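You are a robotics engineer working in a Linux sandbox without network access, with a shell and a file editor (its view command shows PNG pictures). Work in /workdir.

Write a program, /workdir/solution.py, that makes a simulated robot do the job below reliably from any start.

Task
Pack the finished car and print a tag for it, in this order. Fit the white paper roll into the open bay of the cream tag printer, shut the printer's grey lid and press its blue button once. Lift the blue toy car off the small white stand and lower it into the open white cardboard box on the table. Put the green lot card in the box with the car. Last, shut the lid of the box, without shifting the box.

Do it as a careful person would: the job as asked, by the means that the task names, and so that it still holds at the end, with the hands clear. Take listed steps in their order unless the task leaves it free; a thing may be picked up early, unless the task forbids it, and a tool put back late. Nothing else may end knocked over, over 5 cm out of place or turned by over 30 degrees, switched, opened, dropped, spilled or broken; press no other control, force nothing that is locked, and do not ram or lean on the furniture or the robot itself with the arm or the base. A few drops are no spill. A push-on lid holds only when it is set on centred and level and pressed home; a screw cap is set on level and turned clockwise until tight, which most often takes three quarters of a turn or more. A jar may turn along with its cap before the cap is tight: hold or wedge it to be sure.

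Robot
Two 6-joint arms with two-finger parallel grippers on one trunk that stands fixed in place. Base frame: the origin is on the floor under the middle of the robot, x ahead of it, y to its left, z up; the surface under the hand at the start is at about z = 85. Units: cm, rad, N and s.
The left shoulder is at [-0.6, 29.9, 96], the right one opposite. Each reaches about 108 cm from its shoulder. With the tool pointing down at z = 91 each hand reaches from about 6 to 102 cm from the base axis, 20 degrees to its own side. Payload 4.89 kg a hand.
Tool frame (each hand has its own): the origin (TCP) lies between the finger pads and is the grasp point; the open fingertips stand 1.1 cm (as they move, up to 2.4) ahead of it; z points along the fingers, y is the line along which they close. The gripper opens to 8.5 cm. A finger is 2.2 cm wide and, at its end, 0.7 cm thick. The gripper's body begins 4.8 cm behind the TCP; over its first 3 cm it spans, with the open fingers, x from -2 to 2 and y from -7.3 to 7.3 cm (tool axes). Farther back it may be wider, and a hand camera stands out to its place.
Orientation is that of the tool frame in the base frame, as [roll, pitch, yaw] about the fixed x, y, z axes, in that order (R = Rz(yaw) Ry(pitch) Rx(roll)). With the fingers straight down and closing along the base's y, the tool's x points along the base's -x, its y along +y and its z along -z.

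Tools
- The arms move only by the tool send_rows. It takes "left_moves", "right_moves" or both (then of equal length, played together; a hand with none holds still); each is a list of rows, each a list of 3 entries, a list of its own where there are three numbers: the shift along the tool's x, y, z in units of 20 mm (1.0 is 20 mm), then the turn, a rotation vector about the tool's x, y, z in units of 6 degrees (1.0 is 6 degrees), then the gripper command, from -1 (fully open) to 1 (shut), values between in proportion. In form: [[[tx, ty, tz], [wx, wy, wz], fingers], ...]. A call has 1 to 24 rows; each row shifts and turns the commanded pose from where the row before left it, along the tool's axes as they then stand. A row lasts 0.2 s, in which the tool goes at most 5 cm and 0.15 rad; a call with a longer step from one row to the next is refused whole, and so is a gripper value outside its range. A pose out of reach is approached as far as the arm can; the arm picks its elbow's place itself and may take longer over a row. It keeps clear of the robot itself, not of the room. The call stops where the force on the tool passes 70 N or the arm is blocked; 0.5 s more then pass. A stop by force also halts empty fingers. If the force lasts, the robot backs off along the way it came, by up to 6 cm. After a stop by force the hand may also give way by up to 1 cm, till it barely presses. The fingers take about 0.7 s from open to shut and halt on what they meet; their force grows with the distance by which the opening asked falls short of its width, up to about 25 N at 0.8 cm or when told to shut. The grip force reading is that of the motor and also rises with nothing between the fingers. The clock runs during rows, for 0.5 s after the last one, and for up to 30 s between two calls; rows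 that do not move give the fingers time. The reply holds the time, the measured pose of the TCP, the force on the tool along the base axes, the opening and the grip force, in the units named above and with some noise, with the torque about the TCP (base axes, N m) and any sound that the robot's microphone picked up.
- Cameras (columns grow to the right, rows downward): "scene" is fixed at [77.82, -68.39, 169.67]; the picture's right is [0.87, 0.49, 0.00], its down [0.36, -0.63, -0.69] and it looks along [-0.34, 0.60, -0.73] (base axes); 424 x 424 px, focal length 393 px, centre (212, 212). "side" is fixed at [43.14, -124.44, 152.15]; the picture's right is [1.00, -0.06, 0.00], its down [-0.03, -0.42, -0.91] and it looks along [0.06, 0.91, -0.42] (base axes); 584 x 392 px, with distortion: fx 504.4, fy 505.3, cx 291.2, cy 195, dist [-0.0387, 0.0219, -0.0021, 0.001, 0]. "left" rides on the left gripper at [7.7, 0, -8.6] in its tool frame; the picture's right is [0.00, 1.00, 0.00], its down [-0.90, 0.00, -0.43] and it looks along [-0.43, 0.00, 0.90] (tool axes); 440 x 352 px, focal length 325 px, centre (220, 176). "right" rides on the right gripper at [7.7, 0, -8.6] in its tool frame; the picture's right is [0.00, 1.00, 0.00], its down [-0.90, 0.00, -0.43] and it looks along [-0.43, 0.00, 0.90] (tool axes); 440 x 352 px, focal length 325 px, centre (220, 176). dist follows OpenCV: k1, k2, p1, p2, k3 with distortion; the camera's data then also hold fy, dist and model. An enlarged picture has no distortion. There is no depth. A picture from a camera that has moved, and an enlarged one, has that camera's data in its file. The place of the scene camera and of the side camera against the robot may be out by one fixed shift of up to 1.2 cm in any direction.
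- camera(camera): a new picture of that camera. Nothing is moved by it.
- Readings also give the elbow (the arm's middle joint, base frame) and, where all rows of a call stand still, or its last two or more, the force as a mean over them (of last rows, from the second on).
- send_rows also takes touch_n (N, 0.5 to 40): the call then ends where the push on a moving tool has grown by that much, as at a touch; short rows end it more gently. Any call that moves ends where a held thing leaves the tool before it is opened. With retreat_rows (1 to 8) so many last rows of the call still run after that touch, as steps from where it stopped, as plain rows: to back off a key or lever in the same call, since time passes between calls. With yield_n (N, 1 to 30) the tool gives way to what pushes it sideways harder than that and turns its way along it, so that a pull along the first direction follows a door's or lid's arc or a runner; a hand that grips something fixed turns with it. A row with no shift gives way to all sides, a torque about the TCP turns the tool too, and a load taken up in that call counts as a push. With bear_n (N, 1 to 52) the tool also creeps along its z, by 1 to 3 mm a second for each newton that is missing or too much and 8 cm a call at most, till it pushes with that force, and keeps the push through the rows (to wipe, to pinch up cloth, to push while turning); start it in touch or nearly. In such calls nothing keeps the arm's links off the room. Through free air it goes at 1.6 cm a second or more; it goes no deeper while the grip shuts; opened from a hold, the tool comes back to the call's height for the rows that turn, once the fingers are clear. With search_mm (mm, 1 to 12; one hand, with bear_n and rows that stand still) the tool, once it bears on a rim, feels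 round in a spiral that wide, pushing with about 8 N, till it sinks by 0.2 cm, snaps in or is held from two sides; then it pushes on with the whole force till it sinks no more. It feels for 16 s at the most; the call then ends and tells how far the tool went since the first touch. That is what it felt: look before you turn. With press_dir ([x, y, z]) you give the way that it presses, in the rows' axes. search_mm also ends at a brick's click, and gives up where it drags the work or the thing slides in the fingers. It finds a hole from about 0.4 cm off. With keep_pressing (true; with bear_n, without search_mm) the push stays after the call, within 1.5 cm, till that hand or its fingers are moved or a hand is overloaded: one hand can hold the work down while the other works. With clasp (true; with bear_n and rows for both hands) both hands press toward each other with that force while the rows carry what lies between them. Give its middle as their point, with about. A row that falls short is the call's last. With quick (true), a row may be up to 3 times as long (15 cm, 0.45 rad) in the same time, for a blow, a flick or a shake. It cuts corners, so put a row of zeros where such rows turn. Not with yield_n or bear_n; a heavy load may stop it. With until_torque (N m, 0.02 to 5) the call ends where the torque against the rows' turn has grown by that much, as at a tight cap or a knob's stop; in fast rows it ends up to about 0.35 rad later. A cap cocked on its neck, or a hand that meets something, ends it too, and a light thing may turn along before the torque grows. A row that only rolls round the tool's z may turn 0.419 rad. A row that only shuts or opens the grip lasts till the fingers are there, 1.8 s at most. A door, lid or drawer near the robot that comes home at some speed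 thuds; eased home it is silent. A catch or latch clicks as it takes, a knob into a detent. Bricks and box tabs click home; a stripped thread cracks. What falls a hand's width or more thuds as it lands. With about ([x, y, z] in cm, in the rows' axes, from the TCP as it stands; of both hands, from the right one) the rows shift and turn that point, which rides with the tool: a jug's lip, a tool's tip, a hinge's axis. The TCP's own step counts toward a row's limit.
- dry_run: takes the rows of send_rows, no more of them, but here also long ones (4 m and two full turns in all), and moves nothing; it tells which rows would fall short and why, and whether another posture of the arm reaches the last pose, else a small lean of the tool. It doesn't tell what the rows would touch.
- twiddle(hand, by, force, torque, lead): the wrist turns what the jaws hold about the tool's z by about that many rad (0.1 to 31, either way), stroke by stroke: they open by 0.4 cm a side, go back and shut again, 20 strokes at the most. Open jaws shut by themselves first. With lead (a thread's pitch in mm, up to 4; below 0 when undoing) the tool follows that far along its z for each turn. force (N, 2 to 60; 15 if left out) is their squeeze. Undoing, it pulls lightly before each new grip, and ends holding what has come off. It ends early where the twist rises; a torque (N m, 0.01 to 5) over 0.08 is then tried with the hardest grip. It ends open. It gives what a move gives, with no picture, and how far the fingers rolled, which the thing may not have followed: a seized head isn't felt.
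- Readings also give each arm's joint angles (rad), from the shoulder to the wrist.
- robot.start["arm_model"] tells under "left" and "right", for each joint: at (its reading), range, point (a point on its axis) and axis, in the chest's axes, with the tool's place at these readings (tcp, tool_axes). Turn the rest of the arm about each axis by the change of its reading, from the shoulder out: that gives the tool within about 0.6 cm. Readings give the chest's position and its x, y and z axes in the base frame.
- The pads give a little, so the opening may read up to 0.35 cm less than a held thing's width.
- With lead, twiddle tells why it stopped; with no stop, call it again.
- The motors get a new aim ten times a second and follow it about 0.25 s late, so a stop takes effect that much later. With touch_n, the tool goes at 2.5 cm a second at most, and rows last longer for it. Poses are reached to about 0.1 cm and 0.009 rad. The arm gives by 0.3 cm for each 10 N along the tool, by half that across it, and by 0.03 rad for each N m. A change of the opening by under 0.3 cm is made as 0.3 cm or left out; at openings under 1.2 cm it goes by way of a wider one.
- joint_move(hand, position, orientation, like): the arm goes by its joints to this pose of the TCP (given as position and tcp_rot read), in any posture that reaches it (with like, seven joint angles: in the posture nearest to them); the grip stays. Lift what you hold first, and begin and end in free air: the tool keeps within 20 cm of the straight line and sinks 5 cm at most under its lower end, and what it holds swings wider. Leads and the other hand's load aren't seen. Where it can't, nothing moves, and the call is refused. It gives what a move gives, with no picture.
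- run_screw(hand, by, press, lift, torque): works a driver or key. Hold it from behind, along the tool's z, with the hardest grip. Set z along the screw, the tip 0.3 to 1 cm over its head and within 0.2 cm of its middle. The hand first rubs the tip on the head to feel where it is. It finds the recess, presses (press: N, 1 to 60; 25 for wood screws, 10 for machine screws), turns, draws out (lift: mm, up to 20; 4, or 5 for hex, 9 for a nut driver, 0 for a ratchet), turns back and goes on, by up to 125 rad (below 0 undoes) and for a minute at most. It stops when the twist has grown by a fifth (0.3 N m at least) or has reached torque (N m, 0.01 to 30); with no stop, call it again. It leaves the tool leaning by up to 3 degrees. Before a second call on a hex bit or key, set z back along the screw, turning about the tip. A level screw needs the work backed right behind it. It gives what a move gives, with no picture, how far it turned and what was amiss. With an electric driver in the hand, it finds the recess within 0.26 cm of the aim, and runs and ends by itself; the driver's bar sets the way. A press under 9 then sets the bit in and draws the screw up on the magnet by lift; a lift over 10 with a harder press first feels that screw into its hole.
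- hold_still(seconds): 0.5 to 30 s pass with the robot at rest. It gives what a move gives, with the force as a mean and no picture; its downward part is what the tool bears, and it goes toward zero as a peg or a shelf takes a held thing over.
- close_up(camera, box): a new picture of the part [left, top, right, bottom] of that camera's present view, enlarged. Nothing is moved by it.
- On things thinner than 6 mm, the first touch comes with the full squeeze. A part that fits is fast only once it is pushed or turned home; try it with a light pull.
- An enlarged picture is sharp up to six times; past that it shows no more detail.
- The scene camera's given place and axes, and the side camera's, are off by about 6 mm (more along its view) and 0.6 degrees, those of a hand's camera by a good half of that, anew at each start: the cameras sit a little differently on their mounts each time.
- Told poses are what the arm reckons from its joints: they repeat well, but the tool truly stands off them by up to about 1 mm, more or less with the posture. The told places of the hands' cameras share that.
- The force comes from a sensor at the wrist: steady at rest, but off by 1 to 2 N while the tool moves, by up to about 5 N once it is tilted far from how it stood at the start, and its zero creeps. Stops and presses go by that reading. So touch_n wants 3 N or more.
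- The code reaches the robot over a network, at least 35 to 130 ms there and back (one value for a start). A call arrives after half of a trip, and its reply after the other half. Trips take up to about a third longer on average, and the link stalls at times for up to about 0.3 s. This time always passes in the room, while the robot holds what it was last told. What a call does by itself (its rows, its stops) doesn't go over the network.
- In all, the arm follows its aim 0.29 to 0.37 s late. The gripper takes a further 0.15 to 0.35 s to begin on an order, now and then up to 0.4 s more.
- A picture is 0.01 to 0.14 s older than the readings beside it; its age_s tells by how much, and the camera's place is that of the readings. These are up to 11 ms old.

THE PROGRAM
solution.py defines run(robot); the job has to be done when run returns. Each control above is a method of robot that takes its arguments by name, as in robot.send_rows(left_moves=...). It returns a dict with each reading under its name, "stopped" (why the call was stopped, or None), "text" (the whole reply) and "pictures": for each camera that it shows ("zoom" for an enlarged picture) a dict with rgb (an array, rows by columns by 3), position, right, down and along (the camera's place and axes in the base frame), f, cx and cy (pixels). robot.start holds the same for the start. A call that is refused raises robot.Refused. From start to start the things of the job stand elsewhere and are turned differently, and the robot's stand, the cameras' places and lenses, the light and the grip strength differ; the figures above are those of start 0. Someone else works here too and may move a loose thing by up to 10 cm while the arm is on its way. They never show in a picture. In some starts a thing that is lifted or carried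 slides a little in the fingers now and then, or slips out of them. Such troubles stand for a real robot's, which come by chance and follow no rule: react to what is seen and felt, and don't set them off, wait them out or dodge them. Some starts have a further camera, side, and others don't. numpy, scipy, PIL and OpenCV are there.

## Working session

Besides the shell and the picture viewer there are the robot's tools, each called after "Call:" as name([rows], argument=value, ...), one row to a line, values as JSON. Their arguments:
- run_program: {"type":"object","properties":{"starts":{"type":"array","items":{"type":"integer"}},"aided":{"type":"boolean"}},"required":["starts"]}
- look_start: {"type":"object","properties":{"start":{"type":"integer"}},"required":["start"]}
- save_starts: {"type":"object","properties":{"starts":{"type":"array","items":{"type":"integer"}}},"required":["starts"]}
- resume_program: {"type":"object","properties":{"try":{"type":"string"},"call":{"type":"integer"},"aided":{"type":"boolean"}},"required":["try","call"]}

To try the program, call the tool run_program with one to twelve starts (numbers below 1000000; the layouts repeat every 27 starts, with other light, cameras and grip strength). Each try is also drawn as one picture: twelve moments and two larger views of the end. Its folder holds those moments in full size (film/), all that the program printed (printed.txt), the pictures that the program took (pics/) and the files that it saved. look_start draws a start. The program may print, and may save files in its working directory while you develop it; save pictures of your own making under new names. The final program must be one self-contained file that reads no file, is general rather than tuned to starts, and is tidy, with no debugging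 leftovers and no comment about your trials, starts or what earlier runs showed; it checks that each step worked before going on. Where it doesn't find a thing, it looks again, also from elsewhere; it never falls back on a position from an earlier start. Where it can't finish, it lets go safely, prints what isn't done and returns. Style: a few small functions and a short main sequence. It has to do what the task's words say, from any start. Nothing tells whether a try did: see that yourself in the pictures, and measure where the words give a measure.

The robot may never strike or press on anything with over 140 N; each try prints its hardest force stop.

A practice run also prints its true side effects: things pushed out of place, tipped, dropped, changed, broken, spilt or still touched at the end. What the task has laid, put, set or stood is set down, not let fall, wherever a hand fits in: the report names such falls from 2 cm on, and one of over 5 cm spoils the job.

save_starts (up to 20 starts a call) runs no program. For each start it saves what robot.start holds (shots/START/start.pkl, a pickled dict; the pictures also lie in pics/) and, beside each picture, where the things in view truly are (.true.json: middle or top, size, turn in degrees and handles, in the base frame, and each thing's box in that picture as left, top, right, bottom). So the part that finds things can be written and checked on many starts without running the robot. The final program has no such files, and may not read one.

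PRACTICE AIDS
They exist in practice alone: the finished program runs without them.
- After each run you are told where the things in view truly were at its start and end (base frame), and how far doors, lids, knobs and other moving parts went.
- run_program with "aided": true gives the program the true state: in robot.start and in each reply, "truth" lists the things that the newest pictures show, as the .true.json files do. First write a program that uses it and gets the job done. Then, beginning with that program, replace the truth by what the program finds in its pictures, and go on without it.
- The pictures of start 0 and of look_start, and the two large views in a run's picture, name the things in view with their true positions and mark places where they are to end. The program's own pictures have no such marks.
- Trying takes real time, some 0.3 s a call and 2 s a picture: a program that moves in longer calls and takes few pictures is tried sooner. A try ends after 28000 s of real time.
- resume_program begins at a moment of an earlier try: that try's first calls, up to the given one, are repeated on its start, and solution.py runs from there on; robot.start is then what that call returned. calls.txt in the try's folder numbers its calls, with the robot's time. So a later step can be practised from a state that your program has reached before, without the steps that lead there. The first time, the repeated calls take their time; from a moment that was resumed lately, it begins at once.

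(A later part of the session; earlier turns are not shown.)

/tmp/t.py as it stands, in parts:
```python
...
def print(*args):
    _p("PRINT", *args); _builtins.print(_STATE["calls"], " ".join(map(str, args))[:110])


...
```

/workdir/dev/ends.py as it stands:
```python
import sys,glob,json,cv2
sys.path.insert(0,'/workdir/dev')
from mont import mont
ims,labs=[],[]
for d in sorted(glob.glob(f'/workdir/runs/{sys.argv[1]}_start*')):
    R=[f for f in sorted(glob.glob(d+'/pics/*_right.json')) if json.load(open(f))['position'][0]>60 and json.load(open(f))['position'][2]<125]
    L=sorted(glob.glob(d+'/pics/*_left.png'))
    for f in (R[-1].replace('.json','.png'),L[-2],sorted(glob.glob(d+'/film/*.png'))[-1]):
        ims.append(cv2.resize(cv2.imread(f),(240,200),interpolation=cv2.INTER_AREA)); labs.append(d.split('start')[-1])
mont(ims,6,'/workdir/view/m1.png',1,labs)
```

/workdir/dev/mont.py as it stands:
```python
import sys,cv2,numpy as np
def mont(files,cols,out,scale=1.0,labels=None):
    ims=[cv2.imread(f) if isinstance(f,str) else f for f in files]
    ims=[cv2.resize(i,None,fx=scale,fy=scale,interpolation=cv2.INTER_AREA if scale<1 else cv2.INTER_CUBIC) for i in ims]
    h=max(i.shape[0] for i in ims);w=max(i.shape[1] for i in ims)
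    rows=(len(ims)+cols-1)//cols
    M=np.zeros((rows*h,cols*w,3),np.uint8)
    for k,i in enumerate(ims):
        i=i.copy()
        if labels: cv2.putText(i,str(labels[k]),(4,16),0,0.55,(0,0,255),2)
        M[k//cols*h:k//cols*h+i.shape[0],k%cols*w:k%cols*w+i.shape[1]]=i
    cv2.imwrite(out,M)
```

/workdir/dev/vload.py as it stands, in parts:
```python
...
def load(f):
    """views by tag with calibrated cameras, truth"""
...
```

Call:
run_program(starts=[1129,1130,1131,1132,1134,1135,1136,1137,1138])

```text
start 1129: the program ran to its end; ended at 372 s after 184 calls; force stops 0; side effects: none; picture: runs/096_start1129/film.png
truly, at the start (base frame, cm): tag roll middle [35.9, -18.5, 88.0], turned 50.0 degrees; printer lid middle [89.1, -30.5, 98.4], turned to 80.0 degrees (shut 0.0, open 105.0); print button middle [77.5, -33.9, 93.5], slid to -0.0 (shut 0.0, open 0.3); toy car middle [58.7, 29.2, 91.5], turned -35.0 degrees; toy box middle [38.1, 2.2, 89.3], turned 10.0 degrees; lot card middle [39.0, -42.0, 91.7], turned -90.0 degrees; box lid middle [36.9, 8.7, 99.8], turned to 100.0 degrees (shut 0.0, open 150.0); tape measure middle [39.0, -42.0, 88.3], turned -90.0 degrees; bench scale tare button middle [54.9, -59.0, 86.9], slid to -0.0 (shut 0.0, open 0.2); bench scale middle [63.5, -53.5, 85.9], turned -90.0 degrees; spare wheel middle [59.1, -32.2, 86.0], turned -71.0 degrees; spare wheel middle [55.7, -30.3, 86.0], turned -47.0 degrees; cordless screwdriver middle [63.5, -16.5, 97.5], turned -90.0 degrees; parts tray middle [57.5, -29.5, 86.8], turned -88.0 degrees; spare wheel middle [59.3, -28.1, 86.0], turned -58.0 degrees; spare wheel middle [55.8, -26.5, 86.0], turned -82.0 degrees
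truly, at the end (base frame, cm): tag roll middle [84.2, -30.4, 89.3], turned -180.0 degrees; printer lid middle [85.1, -30.5, 93.9], turned to -0.0 degrees (shut 0.0, open 105.0); print button middle [77.5, -33.9, 93.5], slid to -0.0 (shut 0.0, open 0.3); toy car middle [38.0, 1.8, 88.9], turned -81.0 degrees; toy box middle [38.1, 2.2, 89.3], turned 10.0 degrees; lot card middle [37.4, 6.0, 89.0], turned 10.0 degrees; box lid middle [38.2, 1.6, 93.6], turned to -0.0 degrees (shut 0.0, open 150.0); tape measure middle [39.0, -42.0, 88.3], turned -90.0 degrees; bench scale tare button middle [54.9, -59.0, 86.9], slid to -0.0 (shut 0.0, open 0.2); bench scale middle [63.5, -53.5, 85.9], turned -90.0 degrees; spare wheel middle [55.7, -30.3, 86.0], turned -47.0 degrees; car roof middle [43.2, 86.1, 93.3], turned -90.0 degrees; spare wheel middle [59.1, -32.2, 86.0], turned -71.0 degrees; rear left wheel middle [47.2, 82.4, 89.4], turned to 0.1 degrees (shut 0.0, open 360.0)
truly, parts that move: printer lid turns from 0 (shut) to 105 (open) degrees: 80 at the start, -0 to 80 on the way, -0 at the end; print button slides from 0 (shut) to 3 (open) mm: -0 at the start, -0 to 2.3 on the way, -0 at the end; box lid turns from 0 (shut) to 150 (open) degrees: 100 at the start, -0 to 100.1 on the way, -0 at the end; bench scale tare button slides from 0 (shut) to 2 (open) mm: -0 at the start, -0 to -0 on the way, -0 at the end; rear left wheel turns from 0 (shut) to 360 (open) degrees: 0 at the start, -1.3 to 1 on the way, 0.1 at the end; rear right wheel turns from 0 (shut) to 360 (open) degrees: 0 at the start, 0 to 0 on the way, 0 at the end; front right wheel turns from 0 (shut) to 360 (open) degrees: 0 at the start, 0 to 0.3 on the way, 0.3 at the end; direction switch slides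 from -5 (shut) to 5 (open) mm: -5 at the start, -5 to -5 on the way, -5 at the end
All done.

start 1130: the program ran to its end; ended at 386 s after 187 calls; force stops 0; side effects: none; picture: runs/096_start1130/film.png
truly, at the start (base frame, cm): tag roll middle [37.8, -28.0, 88.0], turned -61.0 degrees; printer lid middle [89.1, -25.5, 98.4], turned to 80.0 degrees (shut 0.0, open 105.0); print button middle [77.5, -28.9, 93.5], slid to -0.0 (shut 0.0, open 0.3); toy car middle [58.7, 34.2, 91.5], turned -35.0 degrees; toy box middle [41.7, 10.5, 89.3], turned -95.0 degrees; lot card middle [38.9, -37.0, 91.7], turned -90.0 degrees; box lid middle [48.3, 9.9, 99.8], turned to 100.0 degrees (shut 0.0, open 150.0); direction switch middle [61.5, -11.5, 103.9], slid to -0.5 (shut -0.5, open 0.5); bonnet screw middle [56.8, 31.5, 92.3], turned -35.0 degrees; front left wheel middle [58.9, 28.1, 89.7], turned to 0.0 degrees (shut 0.0, open 360.0); front right wheel middle [52.9, 32.3, 89.7], turned to 0.0 degrees (shut 0.0, open 360.0); car roof middle [56.0, 16.4, 85.3], turned -80.0 degrees; car roof middle [59.7, 35.6, 94.1], turned -35.0 degrees; start button middle [61.9, 6.5, 88.7], slid to -0.0 (shut 0.0, open 0.3); roof screw middle [60.1, 36.2, 94.2], turned -35.0 degrees; cordless screwdriver middle [63.5, -11.5, 97.5], turned -90.0 degrees
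truly, at the end (base frame, cm): tag roll middle [84.0, -25.5, 89.3], turned 0.0 degrees; printer lid middle [85.1, -25.5, 93.9], turned to -0.0 degrees (shut 0.0, open 105.0); print button middle [77.5, -28.9, 93.5], slid to -0.0 (shut 0.0, open 0.3); toy car middle [41.5, 10.5, 88.9], turned 174.0 degrees; toy box middle [41.7, 10.5, 89.3], turned -95.0 degrees; lot card middle [45.7, 10.2, 89.0], turned 84.0 degrees; box lid middle [41.1, 10.5, 93.6], turned to -0.0 degrees (shut 0.0, open 150.0); tape measure middle [39.0, -37.0, 88.3], turned -90.0 degrees; bench scale tare button middle [54.9, -54.0, 86.9], slid to -0.0 (shut 0.0, open 0.2); bench scale middle [63.5, -48.5, 85.9], turned -90.0 degrees
truly, parts that move: printer lid turns from 0 (shut) to 105 (open) degrees: 80 at the start, -0 to 80 on the way, -0 at the end; print button slides from 0 (shut) to 3 (open) mm: -0 at the start, -0 to 2.4 on the way, -0 at the end; box lid turns from 0 (shut) to 150 (open) degrees: 100 at the start, -0 to 100.2 on the way, -0 at the end; direction switch slides from -5 (shut) to 5 (open) mm: -5 at the start, -5 to -5 on the way, -5 at the end; front left wheel turns from 0 (shut) to 360 (open) degrees: 0 at the start, -0.3 to 2.1 on the way, 2.1 at the end; front right wheel turns from 0 (shut) to 360 (open) degrees: 0 at the start, -0.1 to 0.6 on the way, 0.6 at the end; start button slides from 0 (shut) to 3 (open) mm: -0 at the start, -0 to -0 on the way, -0 at the end; rear right wheel turns from 0 (shut) to 360 (open) degrees: 0 at the start, 0 to 0 on the way, 0 at the end
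All done.

start 1131: the program ran to its end; ended at 366 s after 186 calls; force stops 0; side effects: none; picture: runs/096_start1131/film.png
truly, at the start (base frame, cm): tag roll middle [39.4, -13.5, 88.0], turned 17.0 degrees; printer roll bay top [84.4, -30.5, 86.4], turned -90.0 degrees; printer lid middle [89.1, -30.5, 98.4], turned to 80.0 degrees (shut 0.0, open 105.0); print button middle [77.5, -33.9, 93.5], slid to -0.0 (shut 0.0, open 0.3); toy car middle [58.7, 29.2, 91.5], turned -35.0 degrees; toy box middle [35.5, 2.8, 89.3], turned 71.0 degrees; lot card middle [39.0, -42.0, 91.7], turned -90.0 degrees; box lid middle [29.3, 5.0, 99.8], turned to 100.0 degrees (shut 0.0, open 150.0); bonnet screw middle [56.8, 26.5, 92.3], turned -35.0 degrees; start button middle [61.9, 1.5, 88.7], slid to -0.0 (shut 0.0, open 0.3); car roof middle [56.0, 11.5, 85.3], turned -80.0 degrees; front left wheel middle [58.9, 23.1, 89.7], turned to 0.0 degrees (shut 0.0, open 360.0); front right wheel middle [52.9, 27.3, 89.7], turned to 0.0 degrees (shut 0.0, open 360.0); cordless screwdriver middle [63.5, -16.5, 97.5], turned -90.0 degrees; car roof middle [59.7, 30.6, 94.1], turned -35.0 degrees; stop button middle [61.9, -4.5, 88.7], slid to -0.0 (shut 0.0, open 0.3)
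truly, at the end (base frame, cm): tag roll middle [84.3, -30.4, 89.2], turned 0.0 degrees; printer lid middle [85.1, -30.5, 93.9], turned to -0.0 degrees (shut 0.0, open 105.0); print button middle [77.5, -33.9, 93.5], slid to -0.0 (shut 0.0, open 0.3); toy car middle [35.7, 2.5, 88.9], turned 161.0 degrees; toy box middle [35.6, 2.8, 89.3], turned 71.0 degrees; lot card middle [31.6, 3.7, 89.0], turned 71.0 degrees; box lid middle [36.1, 2.6, 93.6], turned to -0.0 degrees (shut 0.0, open 150.0); tape measure middle [39.0, -42.0, 88.3], turned -90.0 degrees; bench scale tare button middle [54.9, -59.0, 86.9], slid to -0.0 (shut 0.0, open 0.2); bench scale middle [63.5, -53.5, 85.9], turned -90.0 degrees; spare wheel middle [55.7, -30.3, 86.0], turned -47.0 degrees; spare wheel middle [59.1, -32.2, 86.0], turned -71.0 degrees; car roof middle [43.2, 86.1, 93.3], turned -90.0 degrees; rear left wheel middle [47.2, 82.4, 89.4], turned to 0.1 degrees (shut 0.0, open 360.0)
truly, parts that move: printer lid turns from 0 (shut) to 105 (open) degrees: 80 at the start, -0 to 80 on the way, -0 at the end; print button slides from 0 (shut) to 3 (open) mm: -0 at the start, -0 to 2.4 on the way, -0 at the end; box lid turns from 0 (shut) to 150 (open) degrees: 100 at the start, -0 to 100.1 on the way, -0 at the end; start button slides from 0 (shut) to 3 (open) mm: -0 at the start, -0 to -0 on the way, -0 at the end; front left wheel turns from 0 (shut) to 360 (open) degrees: 0 at the start, 0 to 0 on the way, -0 at the end; front right wheel turns from 0 (shut) to 360 (open) degrees: 0 at the start, 0 to 8.3 on the way, 7.7 at the end; stop button slides from 0 (shut) to 3 (open) mm: -0 at the start, -0 to -0 on the way, -0 at the end; rear left wheel turns from 0 (shut) to 360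 (open) degrees: 0 at the start, 0 to 0.1 on the way, 0.1 at the end
All done.

start 1132: the program ran to its end; ended at 473 s after 238 calls; force stops 0; side effects: none; picture: runs/096_start1132/film.png
truly, at the start (base frame, cm): tag roll middle [42.5, -9.9, 88.0], turned -11.0 degrees; printer lid middle [89.1, -20.5, 98.4], turned to 80.0 degrees (shut 0.0, open 105.0); print button middle [77.5, -23.9, 93.5], slid to -0.0 (shut 0.0, open 0.3); toy car middle [58.7, 39.2, 91.5], turned -35.0 degrees; toy box middle [42.0, 28.8, 89.3], turned -80.0 degrees; lot card middle [38.9, -32.0, 91.7], turned -90.0 degrees; box lid middle [48.5, 30.0, 99.8], turned to 100.0 degrees (shut 0.0, open 150.0); direction switch middle [61.5, -6.5, 103.9], slid to -0.5 (shut -0.5, open 0.5); cordless screwdriver middle [63.5, -6.5, 97.5], turned -90.0 degrees; spare wheel middle [55.8, -16.5, 86.0], turned -82.0 degrees; spare wheel middle [55.7, -20.3, 86.0], turned -47.0 degrees; spare screw middle [53.0, -5.6, 85.8], turned -130.0 degrees; parts tray middle [57.5, -19.5, 86.8], turned -88.0 degrees; parts tray middle [53.2, -5.0, 86.2], turned -92.0 degrees; tape measure middle [39.0, -32.0, 88.3], turned -90.0 degrees; spare screw middle [53.0, -3.8, 85.9], turned -55.0 degrees
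truly, at the end (base frame, cm): tag roll middle [84.0, -20.5, 89.3], turned 0.0 degrees; printer lid middle [85.1, -20.5, 93.9], turned to -0.0 degrees (shut 0.0, open 105.0); print button middle [77.5, -23.9, 93.5], slid to -0.0 (shut 0.0, open 0.3); toy car middle [41.6, 28.8, 88.9], turned 11.0 degrees; toy box middle [42.0, 28.8, 89.3], turned -80.0 degrees; lot card middle [45.8, 29.6, 88.9], turned 100.0 degrees; box lid middle [41.4, 28.7, 93.6], turned to -0.0 degrees (shut 0.0, open 150.0); roof screw middle [41.1, 31.2, 91.6], turned 11.0 degrees; car roof middle [41.3, 30.6, 91.5], turned 11.0 degrees; bench scale tare button middle [54.9, -49.0, 86.9], slid to -0.0 (shut 0.0, open 0.2); tape measure middle [39.0, -32.0, 88.3], turned -90.0 degrees; rear right wheel middle [37.0, 33.2, 87.1], turned to -7.9 degrees (shut 0.0, open 360.0); bench scale middle [63.5, -43.5, 85.9], turned -90.0 degrees
truly, parts that move: printer lid turns from 0 (shut) to 105 (open) degrees: 80 at the start, -0 to 80 on the way, -0 at the end; print button slides from 0 (shut) to 3 (open) mm: -0 at the start, -0 to 2.4 on the way, -0 at the end; box lid turns from 0 (shut) to 150 (open) degrees: 100 at the start, -0 to 100.2 on the way, -0 at the end; direction switch slides from -5 (shut) to 5 (open) mm: -5 at the start, -5 to -5 on the way, -5 at the end; rear right wheel turns from 0 (shut) to 360 (open) degrees: 0 at the start, -7.9 to 0.1 on the way, -7.9 at the end; front right wheel turns from 0 (shut) to 360 (open) degrees: 0 at the start, -0.7 to 0.4 on the way, -0.7 at the end; bench scale tare button slides from 0 (shut) to 2 (open) mm: -0 at the start, -0 to -0 on the way, -0 at the end; lamp switch turns from -12 (shut) to 12 (open) degrees: -12 at the start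, -12 to -12 on the way, -12 at the end
Trouble: the roll slipped out of the fingers
All done.

start 1134: the program ran to its end; ended at 379 s after 187 calls; force stops 0; side effects: none; picture: runs/096_start1134/film.png
truly, at the start (base frame, cm): tag roll middle [44.0, -15.0, 88.0], turned -42.0 degrees; printer lid middle [89.1, -25.5, 98.4], turned to 80.0 degrees (shut 0.0, open 105.0); print button middle [77.5, -28.9, 93.5], slid to -0.0 (shut 0.0, open 0.3); toy car middle [58.7, 34.2, 91.5], turned -35.0 degrees; toy box middle [36.6, 1.7, 89.3], turned -81.0 degrees; lot card middle [39.0, -37.0, 91.7], turned -90.0 degrees; box lid middle [43.1, 2.7, 99.8], turned to 100.0 degrees (shut 0.0, open 150.0); direction switch middle [61.6, -11.5, 103.9], slid to -0.5 (shut -0.5, open 0.5); cordless screwdriver middle [63.5, -11.5, 97.5], turned -90.0 degrees; tape measure middle [39.0, -37.0, 88.3], turned -90.0 degrees; spare wheel middle [55.7, -25.3, 86.0], turned -47.0 degrees; parts tray middle [57.5, -24.5, 86.8], turned -88.0 degrees; spare wheel middle [55.8, -21.5, 86.0], turned -82.0 degrees; spare wheel middle [59.1, -27.2, 86.0], turned -71.0 degrees; spare wheel middle [59.3, -23.1, 86.0], turned -58.0 degrees; spare screw middle [53.0, -10.6, 85.8], turned -130.0 degrees
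truly, at the end (base frame, cm): tag roll middle [84.2, -25.6, 89.2], turned 0.0 degrees; printer lid middle [85.1, -25.5, 93.9], turned to -0.0 degrees (shut 0.0, open 105.0); print button middle [77.5, -28.9, 93.5], slid to -0.0 (shut 0.0, open 0.3); toy car middle [36.2, 1.5, 88.9], turned -172.0 degrees; toy box middle [36.5, 1.7, 89.3], turned -82.0 degrees; lot card middle [40.4, 2.0, 88.9], turned 98.0 degrees; box lid middle [36.0, 1.6, 93.6], turned to -0.0 degrees (shut 0.0, open 150.0); tape measure middle [39.0, -37.0, 88.3], turned -90.0 degrees; bench scale tare button middle [54.9, -54.0, 86.9], slid to -0.0 (shut 0.0, open 0.2); bench scale middle [63.5, -48.5, 85.9], turned -90.0 degrees
truly, parts that move: printer lid turns from 0 (shut) to 105 (open) degrees: 80 at the start, -0 to 80 on the way, -0 at the end; print button slides from 0 (shut) to 3 (open) mm: -0 at the start, -0 to 2.4 on the way, -0 at the end; box lid turns from 0 (shut) to 150 (open) degrees: 100 at the start, -0 to 100.3 on the way, -0 at the end; direction switch slides from -5 (shut) to 5 (open) mm: -5 at the start, -5 to -5 on the way, -5 at the end; front left wheel turns from 0 (shut) to 360 (open) degrees: 0 at the start, -0.1 to 8.5 on the way, 8.4 at the end; rear right wheel turns from 0 (shut) to 360 (open) degrees: 0 at the start, 0 to 0 on the way, 0 at the end; front right wheel turns from 0 (shut) to 360 (open) degrees: 0 at the start, -0.1 to 0 on the way, -0.1 at the end; rear left wheel turns from 0 (shut) to 360 (open) degrees: 0 at the start, -0.8 to 0 on the way, -0.5 at the end
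All done.

start 1135: the program ran to its end; ended at 381 s after 190 calls; force stops 0; side effects: none; picture: runs/096_start1135/film.png
truly, at the start (base frame, cm): tag roll middle [36.9, -9.1, 88.0], turned 146.0 degrees; printer lid middle [89.1, -25.5, 98.4], turned to 80.0 degrees (shut 0.0, open 105.0); print button middle [77.5, -28.9, 93.5], slid to -0.0 (shut 0.0, open 0.3); toy car middle [58.7, 34.2, 91.5], turned -35.0 degrees; toy box middle [37.0, 11.1, 89.3], turned -1.0 degrees; lot card middle [38.9, -37.0, 91.7], turned -90.0 degrees; box lid middle [37.1, 17.7, 99.8], turned to 100.0 degrees (shut 0.0, open 150.0); cordless screwdriver middle [63.5, -11.5, 97.5], turned -90.0 degrees; spare wheel middle [55.7, -25.3, 86.0], turned -47.0 degrees; spare wheel middle [55.8, -21.5, 86.0], turned -82.0 degrees; parts tray middle [57.5, -24.5, 86.8], turned -88.0 degrees; spare wheel middle [59.1, -27.2, 86.0], turned -71.0 degrees; spare wheel middle [59.3, -23.1, 86.0], turned -58.0 degrees; tape measure middle [39.0, -37.0, 88.3], turned -90.0 degrees; bonnet screw middle [56.8, 31.5, 92.3], turned -35.0 degrees; car roof middle [59.7, 35.6, 94.1], turned -35.0 degrees
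truly, at the end (base frame, cm): tag roll middle [84.7, -25.4, 89.2], turned -180.0 degrees; printer lid middle [85.1, -25.5, 93.9], turned to -0.0 degrees (shut 0.0, open 105.0); print button middle [77.5, -28.9, 93.5], slid to -0.0 (shut 0.0, open 0.3); toy car middle [37.0, 10.5, 88.9], turned -91.0 degrees; toy box middle [37.0, 11.0, 89.3], turned -1.0 degrees; lot card middle [37.0, 14.8, 88.9], turned -1.0 degrees; box lid middle [37.0, 10.4, 93.6], turned to -0.0 degrees (shut 0.0, open 150.0); tape measure middle [39.0, -37.0, 88.3], turned -90.0 degrees; bench scale tare button middle [54.9, -54.0, 86.9], slid to -0.0 (shut 0.0, open 0.2); bench scale middle [63.5, -48.5, 85.9], turned -90.0 degrees
truly, parts that move: printer lid turns from 0 (shut) to 105 (open) degrees: 80 at the start, -0 to 80 on the way, -0 at the end; print button slides from 0 (shut) to 3 (open) mm: -0 at the start, -0 to 2.4 on the way, -0 at the end; box lid turns from 0 (shut) to 150 (open) degrees: 100 at the start, -0 to 100.4 on the way, -0 at the end; rear right wheel turns from 0 (shut) to 360 (open) degrees: 0 at the start, 0 to 0 on the way, 0 at the end; front right wheel turns from 0 (shut) to 360 (open) degrees: 0 at the start, 0 to 0 on the way, -0 at the end; rear left wheel turns from 0 (shut) to 360 (open) degrees: 0 at the start, -1.4 to 0 on the way, -1.1 at the end; front left wheel turns from 0 (shut) to 360 (open) degrees: 0 at the start, 0 to 1.7 on the way, 1.7 at the end; direction switch slides from -5 (shut) to 5 (open) mm: -5 at the start, -5 to -5 on the way, -5 at the end
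All done.

start 1136: the program ran to its end; ended at 367 s after 185 calls; force stops 0; side effects: none; picture: runs/096_start1136/film.png
truly, at the start (base frame, cm): tag roll middle [45.8, -23.6, 88.0], turned -66.0 degrees; printer lid middle [94.1, -30.5, 98.4], turned to 80.0 degrees (shut 0.0, open 105.0); print button middle [82.5, -33.9, 93.5], slid to -0.0 (shut 0.0, open 0.3); toy car middle [63.7, 29.2, 91.5], turned -35.0 degrees; toy box middle [41.8, -1.9, 89.3], turned 177.0 degrees; lot card middle [44.0, -42.0, 91.7], turned -90.0 degrees; box lid middle [41.5, -8.5, 99.8], turned to 100.0 degrees (shut 0.0, open 150.0); direction switch middle [66.6, -16.5, 103.9], slid to -0.5 (shut -0.5, open 0.5); tape measure middle [44.0, -42.0, 88.3], turned -90.0 degrees; bonnet screw middle [61.8, 26.5, 92.3], turned -35.0 degrees; cordless screwdriver middle [68.5, -16.5, 97.5], turned -90.0 degrees; front right wheel middle [57.9, 27.3, 89.7], turned to 0.0 degrees (shut 0.0, open 360.0); car roof middle [61.0, 11.5, 85.3], turned -80.0 degrees; spare wheel middle [60.7, -30.3, 86.0], turned -47.0 degrees; front left wheel middle [63.9, 23.1, 89.7], turned to 0.0 degrees (shut 0.0, open 360.0); car roof middle [64.7, 30.6, 94.1], turned -35.0 degrees
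truly, at the end (base frame, cm): tag roll middle [89.3, -30.5, 89.2], turned -1.0 degrees; printer lid middle [90.1, -30.5, 93.9], turned to -0.0 degrees (shut 0.0, open 105.0); print button middle [82.5, -33.9, 93.5], slid to -0.0 (shut 0.0, open 0.3); toy car middle [41.7, -1.5, 88.9], turned -92.0 degrees; toy box middle [41.8, -1.9, 89.3], turned 177.0 degrees; lot card middle [41.5, -5.7, 88.9], turned -2.0 degrees; box lid middle [41.8, -1.3, 93.6], turned to -0.0 degrees (shut 0.0, open 150.0); tape measure middle [44.0, -42.0, 88.3], turned -90.0 degrees; bench scale tare button middle [59.9, -59.0, 86.9], slid to -0.0 (shut 0.0, open 0.2); bench scale middle [68.5, -53.5, 85.9], turned -90.0 degrees; car roof middle [48.2, 86.1, 93.3], turned -90.0 degrees
truly, parts that move: printer lid turns from 0 (shut) to 105 (open) degrees: 80 at the start, -0 to 80 on the way, -0 at the end; print button slides from 0 (shut) to 3 (open) mm: -0 at the start, -0 to 2.4 on the way, -0 at the end; box lid turns from 0 (shut) to 150 (open) degrees: 100 at the start, -0 to 100.2 on the way, -0 at the end; direction switch slides from -5 (shut) to 5 (open) mm: -5 at the start, -5 to -5 on the way, -5 at the end; front right wheel turns from 0 (shut) to 360 (open) degrees: 0 at the start, -0.8 to 0.4 on the way, 0.4 at the end; front left wheel turns from 0 (shut) to 360 (open) degrees: 0 at the start, 0 to 0.3 on the way, 0.3 at the end; rear right wheel turns from 0 (shut) to 360 (open) degrees: 0 at the start, -0.5 to 0 on the way, -0.4 at the end; bench scale tare button slides from 0 (shut) to 2 (open) mm: -0 at the start, -0 to -0 on the way, -0 at the end
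All done.

start 1137: the program ran to its end; ended at 389 s after 191 calls; force stops 0; side effects: none; picture: runs/096_start1137/film.png
truly, at the start (base frame, cm): tag roll middle [47.9, -18.2, 88.0], turned 16.0 degrees; printer lid middle [89.1, -20.5, 98.4], turned to 80.0 degrees (shut 0.0, open 105.0); print button middle [77.5, -23.9, 93.5], slid to -0.0 (shut 0.0, open 0.3); toy car middle [58.7, 39.2, 91.5], turned -35.0 degrees; toy box middle [38.6, 8.6, 89.3], turned -14.0 degrees; lot card middle [38.9, -32.0, 91.7], turned -90.0 degrees; box lid middle [40.2, 15.0, 99.8], turned to 100.0 degrees (shut 0.0, open 150.0); direction switch middle [61.5, -6.5, 103.9], slid to -0.5 (shut -0.5, open 0.5); cordless screwdriver middle [63.5, -6.5, 97.5], turned -90.0 degrees; start button middle [61.9, 11.5, 88.7], slid to -0.0 (shut 0.0, open 0.3); stop button middle [61.9, 5.5, 88.7], slid to -0.0 (shut 0.0, open 0.3); tape measure middle [39.0, -32.0, 88.3], turned -90.0 degrees; car roof middle [56.0, 21.4, 85.3], turned -80.0 degrees; spare screw middle [52.0, -2.6, 85.8], turned 10.0 degrees; spare screw middle [53.9, -2.5, 85.8], turned -70.0 degrees; spare screw middle [53.0, -3.8, 85.9], turned -55.0 degrees
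truly, at the end (base frame, cm): tag roll middle [84.3, -20.5, 89.2], turned 1.0 degrees; printer lid middle [85.1, -20.5, 93.9], turned to -0.0 degrees (shut 0.0, open 105.0); print button middle [77.5, -23.9, 93.5], slid to -0.0 (shut 0.0, open 0.3); toy car middle [38.7, 8.3, 88.9], turned -105.0 degrees; toy box middle [38.6, 8.6, 89.3], turned -14.0 degrees; lot card middle [39.6, 12.5, 89.0], turned -14.0 degrees; box lid middle [38.5, 8.0, 93.6], turned to -0.0 degrees (shut 0.0, open 150.0); bench scale tare button middle [54.9, -49.0, 86.9], slid to -0.0 (shut 0.0, open 0.2); tape measure middle [39.0, -32.0, 88.3], turned -90.0 degrees; bench scale middle [63.5, -43.5, 85.9], turned -90.0 degrees
truly, parts that move: printer lid turns from 0 (shut) to 105 (open) degrees: 80 at the start, -0 to 80 on the way, -0 at the end; print button slides from 0 (shut) to 3 (open) mm: -0 at the start, -0 to 2.4 on the way, -0 at the end; box lid turns from 0 (shut) to 150 (open) degrees: 100 at the start, -0 to 100 on the way, -0 at the end; direction switch slides from -5 (shut) to 5 (open) mm: -5 at the start, -5 to -5 on the way, -5 at the end; start button slides from 0 (shut) to 3 (open) mm: -0 at the start, -0 to -0 on the way, -0 at the end; stop button slides from 0 (shut) to 3 (open) mm: -0 at the start, -0 to -0 on the way, -0 at the end; bench scale tare button slides from 0 (shut) to 2 (open) mm: -0 at the start, -0 to -0 on the way, -0 at the end; rear right wheel turns from 0 (shut) to 360 (open) degrees: 0 at the start, 0 to 0 on the way, 0 at the end
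All done.

start 1138: the program ran to its end; ended at 383 s after 188 calls; force stops 0; side effects: none; picture: runs/096_start1138/film.png
truly, at the start (base frame, cm): tag roll middle [46.9, -21.1, 88.0], turned 140.0 degrees; printer roll bay top [84.4, -25.5, 86.4], turned -90.0 degrees; printer lid middle [89.1, -25.5, 98.4], turned to 80.0 degrees (shut 0.0, open 105.0); print button middle [77.5, -28.9, 93.5], slid to -0.0 (shut 0.0, open 0.3); toy car middle [58.7, 34.2, 91.5], turned -35.0 degrees; toy box middle [48.0, 3.7, 89.3], turned 171.0 degrees; lot card middle [39.0, -37.0, 91.7], turned -90.0 degrees; box lid middle [46.9, -2.8, 99.8], turned to 100.0 degrees (shut 0.0, open 150.0); direction switch middle [61.6, -11.5, 103.9], slid to -0.5 (shut -0.5, open 0.5); cordless screwdriver middle [63.5, -11.5, 97.5], turned -90.0 degrees; tape measure middle [39.0, -37.0, 88.3], turned -90.0 degrees; start button middle [61.9, 6.5, 88.7], slid to -0.0 (shut 0.0, open 0.3); spare screw middle [52.0, -7.6, 85.8], turned 10.0 degrees; stop button middle [61.9, 0.5, 88.7], slid to -0.0 (shut 0.0, open 0.3); spare screw middle [53.9, -7.5, 85.8], turned -70.0 degrees; car roof middle [56.0, 16.5, 85.3], turned -80.0 degrees
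truly, at the end (base frame, cm): tag roll middle [84.3, -25.6, 89.3], turned 180.0 degrees; printer lid middle [85.1, -25.5, 93.9], turned to -0.0 degrees (shut 0.0, open 105.0); print button middle [77.5, -28.9, 93.5], slid to -0.0 (shut 0.0, open 0.3); toy car middle [48.0, 4.1, 88.9], turned -99.0 degrees; toy box middle [48.0, 3.7, 89.3], turned 171.0 degrees; lot card middle [47.2, -0.1, 88.9], turned -9.0 degrees; box lid middle [48.1, 4.3, 93.6], turned to -0.0 degrees (shut 0.0, open 150.0); tape measure middle [39.0, -37.0, 88.3], turned -90.0 degrees; bench scale tare button middle [54.9, -54.0, 86.9], slid to -0.0 (shut 0.0, open 0.2); bench scale middle [63.5, -48.5, 85.9], turned -90.0 degrees
truly, parts that move: printer lid turns from 0 (shut) to 105 (open) degrees: 80 at the start, -0 to 80 on the way, -0 at the end; print button slides from 0 (shut) to 3 (open) mm: -0 at the start, -0 to 2.3 on the way, -0 at the end; box lid turns from 0 (shut) to 150 (open) degrees: 100 at the start, -0 to 100.1 on the way, -0 at the end; direction switch slides from -5 (shut) to 5 (open) mm: -5 at the start, -5 to -5 on the way, -5 at the end; start button slides from 0 (shut) to 3 (open) mm: -0 at the start, -0 to -0 on the way, -0 at the end; stop button slides from 0 (shut) to 3 (open) mm: -0 at the start, -0 to -0 on the way, -0 at the end; front right wheel turns from 0 (shut) to 360 (open) degrees: 0 at the start, 0 to 16.3 on the way, 16.3 at the end; front left wheel turns from 0 (shut) to 360 (open) degrees: 0 at the start, 0 to 0.3 on the way, 0.3 at the end
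All done.
```

```bash
cd /workdir && python3 dev/ends.py 096 && ls view/m1.png
```

```text
view/m1.png
```

View /workdir/view/m1.png

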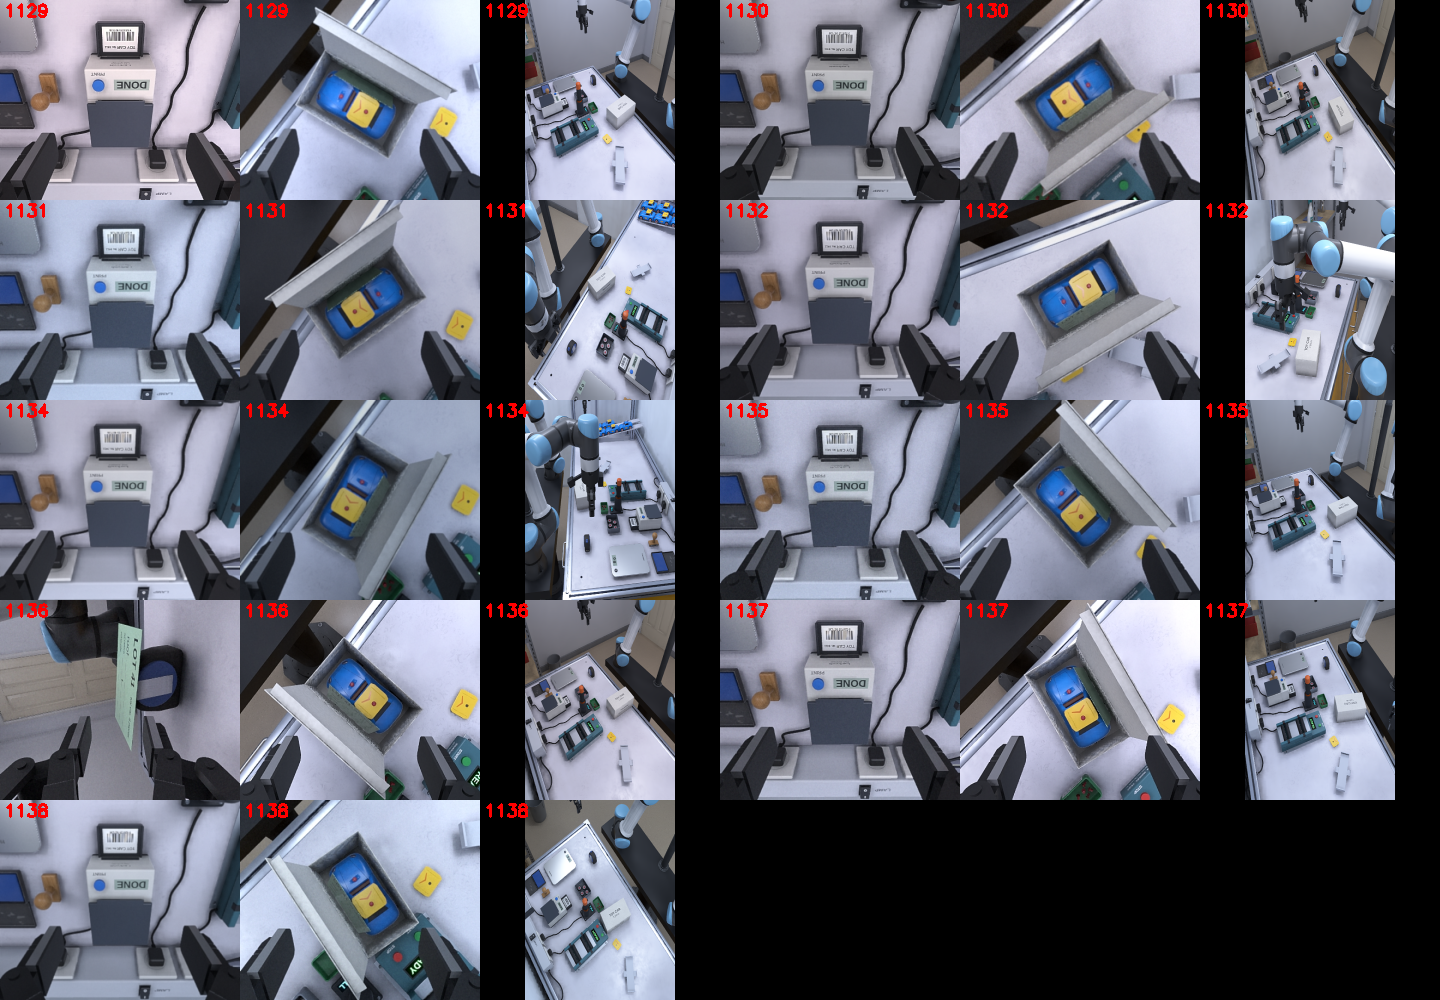

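```bash
cd /workdir && python3 - <<'E'
s=open('dev/ends.py').read()
s=s.replace("json.load(open(f))['position'][2]<125]","json.load(open(f))['position'][2]<125 and json.load(open(f))['along'][2]<-0.85]")
open('dev/ends.py','w').write(s)
E
python3 - <<'E'
import glob,json
for f in sorted(glob.glob('/workdir/runs/096_start1136/pics/*_right.json')):
    j=json.load(open(f)); print(f[-15:], [round(x) for x in j['position']], [round(x,2) for x in j['along']])
E
```

```text
/000_right.json [37, -33, 129] [0.43, 0.0, -0.9]
/002_right.json [37, -33, 129] [0.43, 0.0, -0.9]
/021_right.json [43, -16, 141] [0.09, 0.0, -1.0]
/024_right.json [41, -38, 141] [0.09, 0.0, -1.0]
/028_right.json [60, -28, 140] [0.21, 0.0, -0.98]
/032_right.json [76, -30, 119] [0.52, -0.01, -0.85]
/055_right.json [46, -49, 113] [0.43, 0.64, -0.64]
/078_right.json [76, -30, 119] [0.52, -0.0, -0.85]
/089_right.json [76, -30, 119] [0.52, 0.0, -0.85]
/098_right.json [69, -30, 119] [0.52, 0.0, -0.85]
/127_right.json [71, -20, 126] [-0.66, 0.38, -0.64]
/129_right.json [71, -20, 126] [-0.66, 0.38, -0.64]
/132_right.json [71, -20, 126] [-0.66, 0.38, -0.64]
/134_right.json [71, -20, 126] [-0.67, 0.38, -0.64]
/163_right.json [35, -56, 120] [0.25, 0.43, -0.86]
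/166_right.json [40, -42, 125] [0.09, 0.0, -1.0]
/171_right.json [62, -34, 97] [-0.86, -0.45, -0.23]
/183_right.json [34, 6, 119] [0.41, -0.33, -0.85]
```

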